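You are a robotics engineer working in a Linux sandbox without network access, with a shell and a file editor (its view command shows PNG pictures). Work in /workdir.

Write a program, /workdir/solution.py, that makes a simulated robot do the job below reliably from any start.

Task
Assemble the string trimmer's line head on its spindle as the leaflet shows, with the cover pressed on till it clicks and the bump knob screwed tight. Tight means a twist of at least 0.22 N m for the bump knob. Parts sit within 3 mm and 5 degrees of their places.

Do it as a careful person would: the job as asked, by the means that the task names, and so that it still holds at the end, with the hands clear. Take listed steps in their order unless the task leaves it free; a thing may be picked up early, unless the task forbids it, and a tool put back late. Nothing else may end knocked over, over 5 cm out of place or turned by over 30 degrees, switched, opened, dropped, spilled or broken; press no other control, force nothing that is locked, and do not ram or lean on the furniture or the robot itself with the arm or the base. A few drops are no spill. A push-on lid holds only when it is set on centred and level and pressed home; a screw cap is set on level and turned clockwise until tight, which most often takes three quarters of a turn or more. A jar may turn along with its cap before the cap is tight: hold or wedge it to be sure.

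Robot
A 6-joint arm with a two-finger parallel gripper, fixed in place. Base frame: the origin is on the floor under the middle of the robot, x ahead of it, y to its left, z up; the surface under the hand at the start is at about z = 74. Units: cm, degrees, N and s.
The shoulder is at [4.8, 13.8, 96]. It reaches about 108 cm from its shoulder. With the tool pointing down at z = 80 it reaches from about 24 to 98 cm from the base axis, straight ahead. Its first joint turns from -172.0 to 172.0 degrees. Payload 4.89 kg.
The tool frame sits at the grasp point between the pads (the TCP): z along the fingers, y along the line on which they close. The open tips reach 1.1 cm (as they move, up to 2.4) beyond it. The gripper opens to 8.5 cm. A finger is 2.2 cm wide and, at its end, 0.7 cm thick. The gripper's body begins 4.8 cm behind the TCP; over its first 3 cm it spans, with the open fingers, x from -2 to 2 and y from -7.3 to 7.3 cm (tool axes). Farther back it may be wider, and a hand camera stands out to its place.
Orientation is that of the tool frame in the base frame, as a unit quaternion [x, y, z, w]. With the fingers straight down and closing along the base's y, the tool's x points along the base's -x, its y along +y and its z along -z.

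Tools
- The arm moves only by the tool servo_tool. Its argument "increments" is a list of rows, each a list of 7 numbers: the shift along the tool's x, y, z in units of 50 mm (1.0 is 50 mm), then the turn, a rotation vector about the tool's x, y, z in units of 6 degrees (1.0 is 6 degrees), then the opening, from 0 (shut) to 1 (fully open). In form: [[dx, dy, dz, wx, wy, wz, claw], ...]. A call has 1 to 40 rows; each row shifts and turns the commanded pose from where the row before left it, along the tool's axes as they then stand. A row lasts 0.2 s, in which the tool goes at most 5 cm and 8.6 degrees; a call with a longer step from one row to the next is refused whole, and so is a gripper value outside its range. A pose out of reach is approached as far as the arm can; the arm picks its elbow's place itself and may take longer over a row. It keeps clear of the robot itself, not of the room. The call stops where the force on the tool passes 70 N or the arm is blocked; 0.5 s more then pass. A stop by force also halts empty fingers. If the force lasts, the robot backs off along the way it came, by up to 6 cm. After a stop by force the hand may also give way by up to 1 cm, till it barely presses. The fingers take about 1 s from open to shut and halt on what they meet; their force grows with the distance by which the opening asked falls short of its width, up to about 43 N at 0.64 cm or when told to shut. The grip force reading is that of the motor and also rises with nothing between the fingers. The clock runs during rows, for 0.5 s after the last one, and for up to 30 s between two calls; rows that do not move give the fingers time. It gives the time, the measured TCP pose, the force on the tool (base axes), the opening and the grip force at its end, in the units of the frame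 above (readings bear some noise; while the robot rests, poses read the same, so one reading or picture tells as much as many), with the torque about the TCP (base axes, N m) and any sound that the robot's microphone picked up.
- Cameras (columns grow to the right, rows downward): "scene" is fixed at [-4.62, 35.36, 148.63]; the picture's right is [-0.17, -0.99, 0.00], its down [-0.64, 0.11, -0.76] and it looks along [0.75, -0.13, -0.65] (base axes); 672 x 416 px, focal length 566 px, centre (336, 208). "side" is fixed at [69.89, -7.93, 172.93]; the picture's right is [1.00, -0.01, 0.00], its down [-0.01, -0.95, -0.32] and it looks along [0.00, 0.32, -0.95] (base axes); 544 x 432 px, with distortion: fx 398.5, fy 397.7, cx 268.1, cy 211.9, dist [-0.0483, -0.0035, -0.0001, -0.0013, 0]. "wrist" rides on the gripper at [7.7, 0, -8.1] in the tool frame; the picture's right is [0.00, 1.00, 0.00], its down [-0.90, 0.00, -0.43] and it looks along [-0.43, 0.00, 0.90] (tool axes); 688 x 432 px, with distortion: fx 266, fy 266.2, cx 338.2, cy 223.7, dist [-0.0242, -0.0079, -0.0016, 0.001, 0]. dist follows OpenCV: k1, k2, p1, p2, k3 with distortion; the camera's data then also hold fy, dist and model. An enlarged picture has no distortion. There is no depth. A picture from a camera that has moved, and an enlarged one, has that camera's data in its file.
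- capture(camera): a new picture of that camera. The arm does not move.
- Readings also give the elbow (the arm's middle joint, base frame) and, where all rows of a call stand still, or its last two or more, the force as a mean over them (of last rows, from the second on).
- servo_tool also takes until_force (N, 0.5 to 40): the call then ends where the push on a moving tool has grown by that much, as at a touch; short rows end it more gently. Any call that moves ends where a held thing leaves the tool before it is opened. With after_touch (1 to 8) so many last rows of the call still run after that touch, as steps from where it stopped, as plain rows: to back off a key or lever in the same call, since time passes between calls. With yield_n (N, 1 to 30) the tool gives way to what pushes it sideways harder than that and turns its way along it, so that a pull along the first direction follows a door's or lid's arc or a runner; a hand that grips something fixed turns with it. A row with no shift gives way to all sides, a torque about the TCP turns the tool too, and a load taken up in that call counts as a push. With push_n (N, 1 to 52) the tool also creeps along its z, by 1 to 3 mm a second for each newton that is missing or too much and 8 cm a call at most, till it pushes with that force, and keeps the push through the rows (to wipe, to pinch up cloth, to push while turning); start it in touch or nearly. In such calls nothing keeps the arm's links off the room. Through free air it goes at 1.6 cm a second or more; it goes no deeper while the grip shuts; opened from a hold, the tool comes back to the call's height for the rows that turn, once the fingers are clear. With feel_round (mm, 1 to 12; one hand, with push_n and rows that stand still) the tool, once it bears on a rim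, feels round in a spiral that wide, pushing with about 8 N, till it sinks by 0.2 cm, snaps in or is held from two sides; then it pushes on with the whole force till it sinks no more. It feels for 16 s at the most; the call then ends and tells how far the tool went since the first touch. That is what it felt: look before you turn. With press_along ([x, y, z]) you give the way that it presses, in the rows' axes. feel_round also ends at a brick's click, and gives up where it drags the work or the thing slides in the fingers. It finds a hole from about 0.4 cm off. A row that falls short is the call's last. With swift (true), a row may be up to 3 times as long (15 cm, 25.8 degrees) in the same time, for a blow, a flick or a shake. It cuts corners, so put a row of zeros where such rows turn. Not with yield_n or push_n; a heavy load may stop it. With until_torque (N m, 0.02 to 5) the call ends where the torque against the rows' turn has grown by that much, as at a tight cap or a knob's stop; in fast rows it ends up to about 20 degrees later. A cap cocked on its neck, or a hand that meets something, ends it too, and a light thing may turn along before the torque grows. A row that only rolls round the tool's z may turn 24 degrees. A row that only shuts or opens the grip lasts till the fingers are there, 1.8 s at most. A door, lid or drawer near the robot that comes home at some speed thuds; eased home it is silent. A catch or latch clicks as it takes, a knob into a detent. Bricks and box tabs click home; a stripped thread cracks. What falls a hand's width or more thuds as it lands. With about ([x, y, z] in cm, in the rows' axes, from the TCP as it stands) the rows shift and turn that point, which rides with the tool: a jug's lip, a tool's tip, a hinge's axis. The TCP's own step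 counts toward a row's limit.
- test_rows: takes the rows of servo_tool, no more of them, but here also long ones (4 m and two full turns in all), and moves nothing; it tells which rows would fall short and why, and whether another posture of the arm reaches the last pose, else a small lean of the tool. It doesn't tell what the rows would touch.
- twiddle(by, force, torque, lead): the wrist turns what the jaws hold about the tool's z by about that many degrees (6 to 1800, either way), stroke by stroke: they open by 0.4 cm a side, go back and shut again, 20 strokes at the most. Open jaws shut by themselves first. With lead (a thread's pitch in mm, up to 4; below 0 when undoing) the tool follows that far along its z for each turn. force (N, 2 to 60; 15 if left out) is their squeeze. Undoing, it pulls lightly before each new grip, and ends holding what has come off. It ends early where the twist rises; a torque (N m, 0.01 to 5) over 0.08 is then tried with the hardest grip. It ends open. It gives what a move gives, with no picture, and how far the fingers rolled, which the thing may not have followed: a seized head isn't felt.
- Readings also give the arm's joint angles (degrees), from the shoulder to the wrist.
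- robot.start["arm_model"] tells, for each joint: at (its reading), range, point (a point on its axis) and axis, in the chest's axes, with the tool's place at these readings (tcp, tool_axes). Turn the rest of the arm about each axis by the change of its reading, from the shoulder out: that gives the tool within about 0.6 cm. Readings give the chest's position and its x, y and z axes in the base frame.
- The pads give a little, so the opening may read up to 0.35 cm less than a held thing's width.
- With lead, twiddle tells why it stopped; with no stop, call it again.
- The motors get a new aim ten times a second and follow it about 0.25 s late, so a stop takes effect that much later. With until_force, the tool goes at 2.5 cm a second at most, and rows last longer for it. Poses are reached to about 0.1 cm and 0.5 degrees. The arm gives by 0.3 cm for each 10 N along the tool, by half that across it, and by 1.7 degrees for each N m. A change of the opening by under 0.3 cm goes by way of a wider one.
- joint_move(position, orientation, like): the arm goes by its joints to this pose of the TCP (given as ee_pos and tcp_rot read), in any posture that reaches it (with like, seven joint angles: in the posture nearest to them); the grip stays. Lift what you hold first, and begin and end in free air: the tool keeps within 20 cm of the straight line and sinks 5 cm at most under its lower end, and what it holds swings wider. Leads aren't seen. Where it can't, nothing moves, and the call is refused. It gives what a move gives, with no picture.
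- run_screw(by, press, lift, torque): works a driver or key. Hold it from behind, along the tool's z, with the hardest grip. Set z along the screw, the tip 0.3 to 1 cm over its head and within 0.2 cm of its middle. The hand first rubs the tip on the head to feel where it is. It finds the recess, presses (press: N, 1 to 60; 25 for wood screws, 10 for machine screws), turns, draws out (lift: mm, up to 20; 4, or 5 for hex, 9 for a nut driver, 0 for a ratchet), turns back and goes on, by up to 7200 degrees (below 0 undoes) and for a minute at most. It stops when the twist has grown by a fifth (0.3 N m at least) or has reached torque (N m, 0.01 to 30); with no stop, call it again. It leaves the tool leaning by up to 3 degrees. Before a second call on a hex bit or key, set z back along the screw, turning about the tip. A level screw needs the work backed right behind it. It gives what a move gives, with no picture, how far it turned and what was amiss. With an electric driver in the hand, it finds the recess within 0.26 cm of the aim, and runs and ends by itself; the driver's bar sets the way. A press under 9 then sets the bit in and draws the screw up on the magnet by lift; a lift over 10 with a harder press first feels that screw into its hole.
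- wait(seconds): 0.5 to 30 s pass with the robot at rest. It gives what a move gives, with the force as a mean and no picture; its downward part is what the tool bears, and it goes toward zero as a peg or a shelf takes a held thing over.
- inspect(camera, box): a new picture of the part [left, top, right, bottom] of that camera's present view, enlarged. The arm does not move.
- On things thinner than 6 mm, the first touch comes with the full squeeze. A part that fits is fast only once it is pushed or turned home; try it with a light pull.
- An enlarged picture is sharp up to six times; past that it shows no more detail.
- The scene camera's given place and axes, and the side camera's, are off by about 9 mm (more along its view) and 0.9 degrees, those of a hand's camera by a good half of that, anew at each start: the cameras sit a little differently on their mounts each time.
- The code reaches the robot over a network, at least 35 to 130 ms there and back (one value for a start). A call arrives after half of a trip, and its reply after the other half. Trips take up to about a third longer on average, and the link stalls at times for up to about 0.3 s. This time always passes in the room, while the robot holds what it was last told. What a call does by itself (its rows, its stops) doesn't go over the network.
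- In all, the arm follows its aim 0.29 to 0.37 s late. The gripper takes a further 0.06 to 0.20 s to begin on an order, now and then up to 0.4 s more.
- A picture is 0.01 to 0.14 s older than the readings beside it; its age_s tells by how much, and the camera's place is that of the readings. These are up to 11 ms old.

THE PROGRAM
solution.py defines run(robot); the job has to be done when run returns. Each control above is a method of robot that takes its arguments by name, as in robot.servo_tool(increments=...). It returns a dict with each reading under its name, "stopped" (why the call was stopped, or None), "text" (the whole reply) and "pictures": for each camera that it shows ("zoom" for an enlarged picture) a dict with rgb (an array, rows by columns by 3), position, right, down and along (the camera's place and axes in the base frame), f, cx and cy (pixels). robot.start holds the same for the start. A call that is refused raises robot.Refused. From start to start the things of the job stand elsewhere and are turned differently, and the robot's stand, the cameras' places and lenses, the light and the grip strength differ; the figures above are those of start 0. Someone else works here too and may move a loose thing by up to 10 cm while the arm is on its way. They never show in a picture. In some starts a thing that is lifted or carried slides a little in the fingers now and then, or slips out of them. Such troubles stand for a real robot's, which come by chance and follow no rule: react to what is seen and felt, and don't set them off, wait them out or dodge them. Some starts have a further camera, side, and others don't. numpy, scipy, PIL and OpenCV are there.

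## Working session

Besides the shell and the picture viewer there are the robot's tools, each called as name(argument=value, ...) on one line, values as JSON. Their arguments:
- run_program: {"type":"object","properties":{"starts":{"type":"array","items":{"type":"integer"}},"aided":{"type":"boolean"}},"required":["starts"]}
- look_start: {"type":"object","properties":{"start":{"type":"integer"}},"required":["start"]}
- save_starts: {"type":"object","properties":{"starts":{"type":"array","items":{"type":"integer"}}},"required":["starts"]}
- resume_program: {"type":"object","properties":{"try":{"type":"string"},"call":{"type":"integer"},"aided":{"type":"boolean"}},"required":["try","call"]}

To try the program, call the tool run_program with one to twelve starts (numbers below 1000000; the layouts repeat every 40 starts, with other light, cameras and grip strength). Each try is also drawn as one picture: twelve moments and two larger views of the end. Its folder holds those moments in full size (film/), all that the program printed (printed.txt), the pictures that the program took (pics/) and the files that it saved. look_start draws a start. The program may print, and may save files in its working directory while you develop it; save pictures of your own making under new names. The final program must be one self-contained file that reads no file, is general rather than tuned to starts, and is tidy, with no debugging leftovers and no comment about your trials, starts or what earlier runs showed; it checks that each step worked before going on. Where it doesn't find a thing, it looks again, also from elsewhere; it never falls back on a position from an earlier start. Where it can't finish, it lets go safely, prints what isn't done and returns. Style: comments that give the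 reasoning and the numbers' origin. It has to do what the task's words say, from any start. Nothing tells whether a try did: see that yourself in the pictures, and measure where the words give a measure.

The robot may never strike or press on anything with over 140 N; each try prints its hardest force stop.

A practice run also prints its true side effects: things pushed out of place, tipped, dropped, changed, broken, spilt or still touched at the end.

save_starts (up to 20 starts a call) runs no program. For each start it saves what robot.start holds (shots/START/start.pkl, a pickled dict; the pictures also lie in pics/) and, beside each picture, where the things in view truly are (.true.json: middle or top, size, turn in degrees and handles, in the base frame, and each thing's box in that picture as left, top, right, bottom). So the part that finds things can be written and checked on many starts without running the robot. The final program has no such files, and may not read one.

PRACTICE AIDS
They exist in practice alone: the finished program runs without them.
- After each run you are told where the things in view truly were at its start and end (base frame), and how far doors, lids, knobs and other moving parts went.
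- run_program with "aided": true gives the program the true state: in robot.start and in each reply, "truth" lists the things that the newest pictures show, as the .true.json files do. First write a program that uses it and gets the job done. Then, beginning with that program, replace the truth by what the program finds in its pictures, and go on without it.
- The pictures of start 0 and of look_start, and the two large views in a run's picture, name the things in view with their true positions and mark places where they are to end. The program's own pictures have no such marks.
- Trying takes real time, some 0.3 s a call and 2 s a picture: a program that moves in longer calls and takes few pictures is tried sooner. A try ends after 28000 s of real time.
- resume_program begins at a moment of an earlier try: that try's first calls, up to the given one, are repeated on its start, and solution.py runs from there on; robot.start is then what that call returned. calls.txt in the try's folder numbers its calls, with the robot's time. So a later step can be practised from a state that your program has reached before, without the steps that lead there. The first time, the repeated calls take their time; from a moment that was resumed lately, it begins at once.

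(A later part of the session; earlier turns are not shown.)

```bash
cd /workdir && cat src/50_bench.py src/60_hand.py
```

```text
# ------------------------------------------------------------------- bench

LEAST_MATCH = 0.45      # a part has over half its outline on edges, other things 0.4 at most


class Bench:
    """Knows where things are, and moves the hand among them."""

    def __init__(self, robot):
        self.robot = robot
        self.arm = Arm(robot)
        self.eyes = Eyes(robot, self.arm)
        self.fixture = None
        self.furniture, self.mounted, self.loose = [], [], []       # (shape, pose) pairs
        self.mistaken = []      # (part, pose) pairs that a closer look did not bear out
        self.doubts = {}        # for each part, (pose, score) pairs that need a closer look

    def things(self):
        return self.furniture + self.mounted + self.loose

    def height(self, pose):
        return pose[2, 3] - self.fixture[2, 3]

    def clearance(self, points):
        """The least distance of the points from any known thing."""
        return min(shape.distance(apply(inverse(pose), points)).min()
                   for shape, pose in self.things())

    def headroom(self, points):
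        """The least lift that keeps the points about 2 cm off known things, and over loose ones."""
        floor = self.fixture[2, 3] + HOUSING.height + 1 - points[:, 2].min()
        lift, room = floor + 26, 1.0        # come down from over the leaflet's top
        while room > 0.3 and lift > floor:
            room = self.clearance(points + lift * UP) - 1.8
            lift -= max(room, 0)
        return max(lift, floor)

    def travel(self, target, load=np.zeros((0, 3))):
        """Up, across and down, no higher than needed. `load` is points of a held part."""
        route = [self.arm.drawn_in(pose) for pose in self.arm.path([target], 2.0)]
        opening = max(self.arm.width, self.arm.opening)
        lifts = [self.headroom(np.vstack([self.arm.body(pose, opening), apply(pose, load)]))
                 for pose in route]
        direct = np.array([pose[2, 3] for pose in route])
        # Each height also serves its neighbours, since the arm cuts corners.
        heights = ndimage.maximum_filter(direct + lifts, 3)
        heights = np.maximum(heights, direct.min() if len(load) else direct)
        heights = np.minimum(np.maximum.accumulate(heights),
                             np.maximum.accumulate(heights[::-1])[::-1])
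        cut = self.arm.move(*map(self.arm.drawn_in, map(raised, route, heights - direct)), target)
        if cut:
            raise Setback(f"a move was cut short ({cut})")

    def go_look(self, point, distance, swing=0, lean=0):
        """Bring the camera to `distance` from the point, leaning more if reach or room demand.

        Where no lean will do, the camera stays where it is.
        """
        for lean in range(lean, 60, 5):
            pose = viewpoint(point, yaw_of(self.fixture) + swing, distance, lean)
            if self.arm.reaches(pose) and self.clearance(self.arm.body(pose, FULL_OPEN)) > 1.5:
                return self.travel(pose)

    def outlooks(self):
        """Whole pictures: those of the start, then new ones as the hand swings round, high up."""
        yield from self.robot.start["pictures"].values()
        first = self.arm.bearing(self.arm.pose[:3, 3])
        for swing in (0, -35, 35, 70, -70):
            pose = upright(*self.arm.shoulder[:2], BENCH_Z + 36, first + swing)
            self.arm.move(pose @ shift(50, self.arm.side_step) @ fingers_down(0, 15))
            for camera in self.robot.start["pictures"]:
                yield self.robot.capture(camera=camera)["pictures"][camera]

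    def find_fixture(self):
        for picture in self.outlooks():
            view = View(picture)
            for guess in plate_guesses(view):
                pose, score = match([view], FIXTURE, fan(guess, 12, 3), 4, 0.2)
                pose, found = refine([view], FIXTURE, pose, (2, 2, 0, 0, 0, 10), (0.6, 0.3))
                if score > 0.42 and found > 0.62 and self.calibrate(pose):
                    return
        raise Setback("the fixture was not found")

    def calibrate(self, guess):
        """Look at the fixture from all round; tells whether it was really there.

        Turning the hand shows the camera's sideways error and leaning it the error in depth.
        """
        self.fixture, self.furniture = guess, [(FIXTURE, guess)]
        views, poses = [], []
        for distance, swing, lean in ((36, 0, 0), (21, -80, -10), (21, -30, 25),
                                      (21, 30, 25), (21, 80, -10), (19, 0, 0)):
            self.go_look(apply(self.fixture, (0, 0, DISC_Z)), distance, swing, lean)
            pair = [self.eyes.look(apply(self.fixture, (3, 0, 2)), 14),
                    self.eyes.look(apply(self.fixture, (0, 0, 7)), 4.5)]
            pose, score = match(pair[:1], FIXTURE, fan(self.fixture, 6, 2), 6, 0.15)
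            pose, found = refine(pair, FIXTURE, pose, (1, 1, 1, 1, 1, 3), (0.4, 0.2, 0.1))
            if score < 0.3 or found < 0.55:
                return False
            if not views:
                self.fixture = upright(*pose[:3, 3], yaw_of(pose))
            views += pair
            poses += [pose, pose]
        self.fixture, found = self.eyes.calibrate(views, poses)
        self.furniture = [(FIXTURE, self.fixture)]
        return found > 0.6

    def find_leaflet(self):
        """The leaflet stands behind the fixture, where the hand has to keep clear of it."""
        views = []
        for side in (-26, 0, 26, 13, -13):
            self.go_look(apply(self.fixture, (5, side, 0)), 42, 0, -10)
            views.append(self.eyes.look(screens=self.furniture))
            pose = leaflet_pose(views, self.fixture) if len(views) > 2 else None
            if pose is not None:
                return self.furniture.append((LEAFLET, pose))

    def locate(self, view, part, guesses, radius):
        """The best pose near the guesses, at their height and slant, and how well it fits."""
        pose, score = match([view], part, guesses, radius, 0.06)
        pose, found = refine([view], part, pose, (0.5, 0.5, 0, 0, 0, 10 * (len(guesses) > 1)))
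        return pose, score * (found > 0.3)

    def identify(self, part, place):
        """The pose of the part if an enlarged picture shows it standing there, else None."""
        view = self.eyes.look(apply(place, part.middle), part.radius + 2, self.things())
        pose, score = self.locate(view, part, fan(place, 87 * part.keyed, 6), 1.5)
        if part.stubby:
            guesses = [guess @ part.lying for guess in fan(place, 177, 6)]
            lying, its_score = self.locate(view, part, guesses, 1.5)
            if its_score - 0.2 > score:     # so plain an outline half fits any corner
                pose, score = lying, its_score - 0.2
        if score and self.clearance(apply(pose, [part.middle])) > 0 and right_colour(view, part, pose):
            if score > LEAST_MATCH and tilt_of(pose) < 1:
                return pose
            self.doubts[part].append((pose, score))
        return None

    def survey(self, wanted):
        """Look over the bench, from one side after another, till the wanted parts are found."""
        self.loose, missing = [], sorted(wanted, key=lambda part: -part.radius)
        self.doubts = {part: [] for part in wanted}
        for side, swing in ((26, 0), (0, 0), (-26, 0), (-13, 50), (13, -50), (38, 0), (-36, 0)):
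            self.arm.opening = FULL_OPEN
            self.go_look(apply(self.fixture, (5, side, 0)), 42, swing, -10)
            tried = list(self.mistaken)
            for depth in (None, -7, 17):        # everything, then front and back enlarged
                if depth is None:
                    view = self.eyes.look(screens=self.things())
                    view.bench_colour = self.eyes.bench_colour = bench_colour(view, self.fixture)
                else:
                    view = self.eyes.look(apply(self.fixture, (depth, side, 0)), 14, self.things())
                for part in dict.fromkeys(missing):
                    guesses = [guess for guess in sightings(view, part, self.fixture)
                               if not any(p is part and apart(guess, at) < 1.5 for p, at in tried)]
                    for guess in guesses[:4]:
                        tried.append((part, guess))
                        pose = self.identify(part, guess) if part in missing else None
                        if pose is not None:
                            missing.remove(part)
                            self.loose.append((part, pose))
                            view.screens.append((part, pose))
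                if not missing:
                    return

    def examine(self, part, guess):
        """The part's pose at whatever height and slant, from five sides; None if it isn't there."""
        middle, views = apply(guess, part.middle), []
        for swing, lean in ((0, -17), (-45, 8), (-45, -42), (45, -42), (45, 8)):
            self.go_look(middle, 27, swing, lean)
            views.append(self.eyes.look(middle, part.radius + 2, self.things()))
        pose = guess
        for step, radius, rise in ((15, 1, 3), (10, 0.4, 0.4)):
            guesses = part.attitudes(apply(pose, part.middle), step)
            pose, _ = match(views, part, guesses, radius, part.grain, rise)
        pose, _ = refine(views, part, pose, (0.5, 0.5, 0.5, 8, 8, 0), (0.5, 0.25, 0.12), pose)
        if part.keyed:
            guesses = [pose @ turn("z", angle) for angle in range(-90, 90, 6)]
            pose, _ = match(views, part, guesses, 0.1, 0.06)
        pose, _ = refine(views, part, pose, (0.3, 0.3, 0.3, 5, 5, 5 * part.keyed), axes=pose)
        return pose if match(views, part, [pose], 0.03, 0.06)[1] > LEAST_MATCH else None

    def candidates(self, part, near):
        """Batches of (pose, score): the survey's doubts, and fits in two rings round a place."""
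        yield [doubt for doubt in self.doubts[part] if apart(doubt[0], near) < 20]
        offsets = [(x, y) for x in range(-12, 13, 6) for y in range(-12, 13, 6)]
        for ring in range(2):
            finds = []
            for offset in (offset for offset in offsets if np.hypot(*offset) // 9 == ring):
                patch = shift(*near[:2, 3] + offset, self.fixture[2, 3])
                middles = apply(patch, np.outer((1.5, 4, 6.5, 9), UP))
                self.go_look(middles[1], 30, 0, -17)        # straight down
                view = self.eyes.look(middles[1], part.radius + 3.5)
                poses = [match([view], part, part.attitudes(middle, 10), 3.2, part.grain)[0]
                         for middle in middles]
                view.screens += self.things()       # this rules out poses under other things
                finds += [match([view], part, [pose], 0.1, part.grain) for pose in poses]
            yield finds
        yield [doubt for doubt in self.doubts[part] if apart(doubt[0], near) >= 20]

    def hunt(self, part, near):
        """Seek a part that may have toppled, or fallen on or against something."""
        for finds in self.candidates(part, near):
            tried = []
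            for guess, _ in sorted(finds, key=lambda find: -find[1]):
                middle = apply(guess, part.middle)
                if len(tried) < 8 and all(np.linalg.norm(middle - at) > 1 for at in tried):
                    tried.append(middle)
                    pose = self.examine(part, guess)
                    if pose is not None:
                        return self.loose.append((part, pose))


# -------------------------------------------------------------------- hand

class Hand(Bench):
    """Takes parts up, watches how they sit in the fingers and puts them down."""

    def __init__(self, robot):
        super().__init__(robot)
        self.part = self.hold = None
        self.held = None        # the held part's pose in the tool frame

    def plan_hold(self, part, pose):
        """The best hold that is within reach and leaves the hand room on its way in, or None."""
        best, best_merit = None, -np.inf
        for hold in part.holds(pose):
            tool = pose @ hold.tool
            lean, swing = 180 - tilt_of(tool), wrap(yaw_of(tool) + 180 - yaw_of(self.fixture))
            merit = 0.6 * (hold.opening - hold.width) - 1.5 * hold.regrips
            merit -= lean / 30 + abs(swing) / 300
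            way = [tool, backed(tool, 2)] + [raised(backed(tool, 5), up) for up in range(0, 12, 2)]
            if merit < best_merit or lean > 60 or not all(map(self.arm.reaches, way[:4])):
                continue
            points = np.vstack([self.arm.body(at, opening)
                                for at in way for opening in (hold.opening, hold.width)])
            room = self.clearance(points)
            merit -= max(0, 1.2 - room) + 4 * max(0, 0.4 - room)
            if room > 0.15 and points[:, 2].min() > self.fixture[2, 3] and merit > best_merit:
                best, best_merit = hold, merit
        return best

    def confirm(self, part, pose, within):
        """The part's pose from a new picture; someone may have moved it meanwhile."""
        view = self.eyes.look(apply(pose, part.middle), part.radius + within + 0.8, self.things())
        guesses = fan(pose, 12 * (part.keyed or tilt_of(pose) > 30), 6)
        seen, score = self.locate(view, part, guesses, within + 0.3)
        if score < LEAST_MATCH or apart(seen, pose) > within:
            self.mistaken.append((part, pose))
            raise Setback(f"the {part.name} is not where it was seen")
        return seen

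    def pick(self, part, pose):
        arm = self.arm
        hold = self.plan_hold(part, pose)
        if hold is None:
            self.mistaken.append((part, pose))
            raise Setback(f"the hand cannot get at the {part.name}")
        arm.opening = hold.opening
        self.travel(backed(pose @ hold.tool, part.height - part.tips + 4.5))
        pose = self.confirm(part, pose, 1.2)
        grasp = pose @ hold.tool
        for gap, within in ((part.height - part.tips + 0.6, 0.15), (0, 0.08)):
            if arm.lower(backed(grasp, gap)):
                raise Setback(f"the fingers met something beside the {part.name}")
            arm.settle(backed(grasp, gap), within)
            self.confirm(part, pose, 0.4)
        arm.grip(0)
        self.part, self.hold = part, hold
        if abs(arm.width - hold.width) > 0.4:
            self.release()
            raise Setback(f"the fingers missed the {part.name}")
        # The pads have centred the part between them, and squared up an eyelet.
        view = self.eyes.look(apply(pose, part.middle), part.radius + 1, self.things())
        held = inverse(view.tool) @ pose @ shift(*part.middle)
        held[1, 3] = 0
        if part is EYELET:
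            held[:3, :3] = hold.tool[:3, :3].T
        pose, _ = refine([view], part, view.tool @ held @ shift(*-part.middle),
                         (0.2, 0, 0, 0, 0, 2 * (part is HOUSING)),
                         axes=upright(*pose[:3, 3], yaw_of(view.tool)))
        self.held = inverse(view.tool) @ pose
        if hold.regrips == 1 and tilt_of(self.held) < 90:   # of two like ends, the held one is up
            self.held = self.held @ part.tipped("x", 180)
        # On the head it may be latched or on its thread, so a light pull comes first.
        if self.height(pose) > DISC_Z - 1 and arm.lower(backed(arm.aim, 2), 8, step=0.2):
            self.release()
            raise Setback(f"the {part.name} is stuck on the head")

    def watch_hold(self):
        """See how the part sits in the fingers now; gives its pose.

        A part mostly slides straight down. One picture shows other shifts less exactly, so
        these count only where they explain it clearly better.
        """
        part = self.part
        if self.arm.width < self.hold.width / 2:
            raise Setback(f"the {part.name} slipped out of the fingers")
        view = self.eyes.look(apply(self.arm.pose @ self.held, part.middle), part.radius + 1.2,
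                              self.things())
        pads = view.tool @ shift(z=tip_reach(self.hold.width) - 0.5)
        spin = 2 * (part is HOUSING)
        guesses = [raised(view.tool @ self.held, -slid) for slid in (0, 0.4, 0.8)]
        pose, found = best_fit([view], part, guesses, (0, 0, 0.4, 0, 0, spin))
        askew, better = refine([view], part, pose, (0.4, 0, 0.4, 0, 10, 4 * spin),
                               (0.5, 0.25, 0.12, 0.06), pads)
        if better > max(found + 0.15, 0.75):
            pose, found = askew, better
        if found > 0.5:
            self.held = inverse(view.tool) @ pose
        return view.tool @ self.held

    def release(self):
        self.arm.grip(self.hold.width + 1.2)
        self.part = None
        self.arm.move(backed(self.arm.aim, 5), step=1.5)

    def tool_for(self, pose):
        """The tool's pose that puts the held part at this pose."""
        return pose @ inverse(self.held)

    def carry(self, pose):
        self.travel(self.tool_for(pose), apply(self.held, self.part.hull))
        self.watch_hold()

    def facing(self, pose, step):
        """The held part's pose, swung by whole steps to keep the camera on the robot's side."""
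        angle = wrap(yaw_of(self.fixture) + 180 - yaw_of(self.tool_for(pose)))
        return swung(pose, step * round(angle / step))

    def free_spots(self):
        """Poses on the bench, nearest first, from which the held part can be taken better."""
        part = self.part
        rest = part.lying if self.hold.regrips == 2 else np.eye(4)
        places = [self.fixture @ shift(x, y) for x in range(-10, 12, 3) for y in range(-33, 34, 3)]
        for place in sorted(places, key=lambda place: apart(place, self.arm.pose)):
            for angle in (0, 60, -60):
                spot = swung(self.facing(place @ rest, 1), angle)
                tool = self.tool_for(spot)
                if (self.arm.reaches(tool) and self.clearance(apply(spot, part.hull)) > 5.5
                        and self.clearance(self.arm.body(tool, self.hold.opening)) > 2):
                    again = self.plan_hold(part, spot)
                    if again and again.regrips < max(1, self.hold.regrips):
                        yield spot
                        break

    def set_down(self):
        """Put the held part on the bench; it is let go only where the bench is felt."""
        arm, part = self.arm, self.part
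        for spot in self.free_spots():
            arm.move(backed(arm.aim, 5), step=2)        # out by the way that the hand came in
            self.carry(raised(spot, 5))
            touched = (arm.lower(self.tool_for(raised(spot, 0.5)), 3)
                       or arm.lower(self.tool_for(raised(spot, -0.5)), 3, step=0.1))
            off = (arm.pose @ self.held - spot)[:3, 3]
            if touched and off[2] < 0.6:
                self.release()
                return self.loose.insert(0, (part, shift(*off[:2]) @ spot))
        raise Setback(f"there is no room on the bench for the {part.name}")
```

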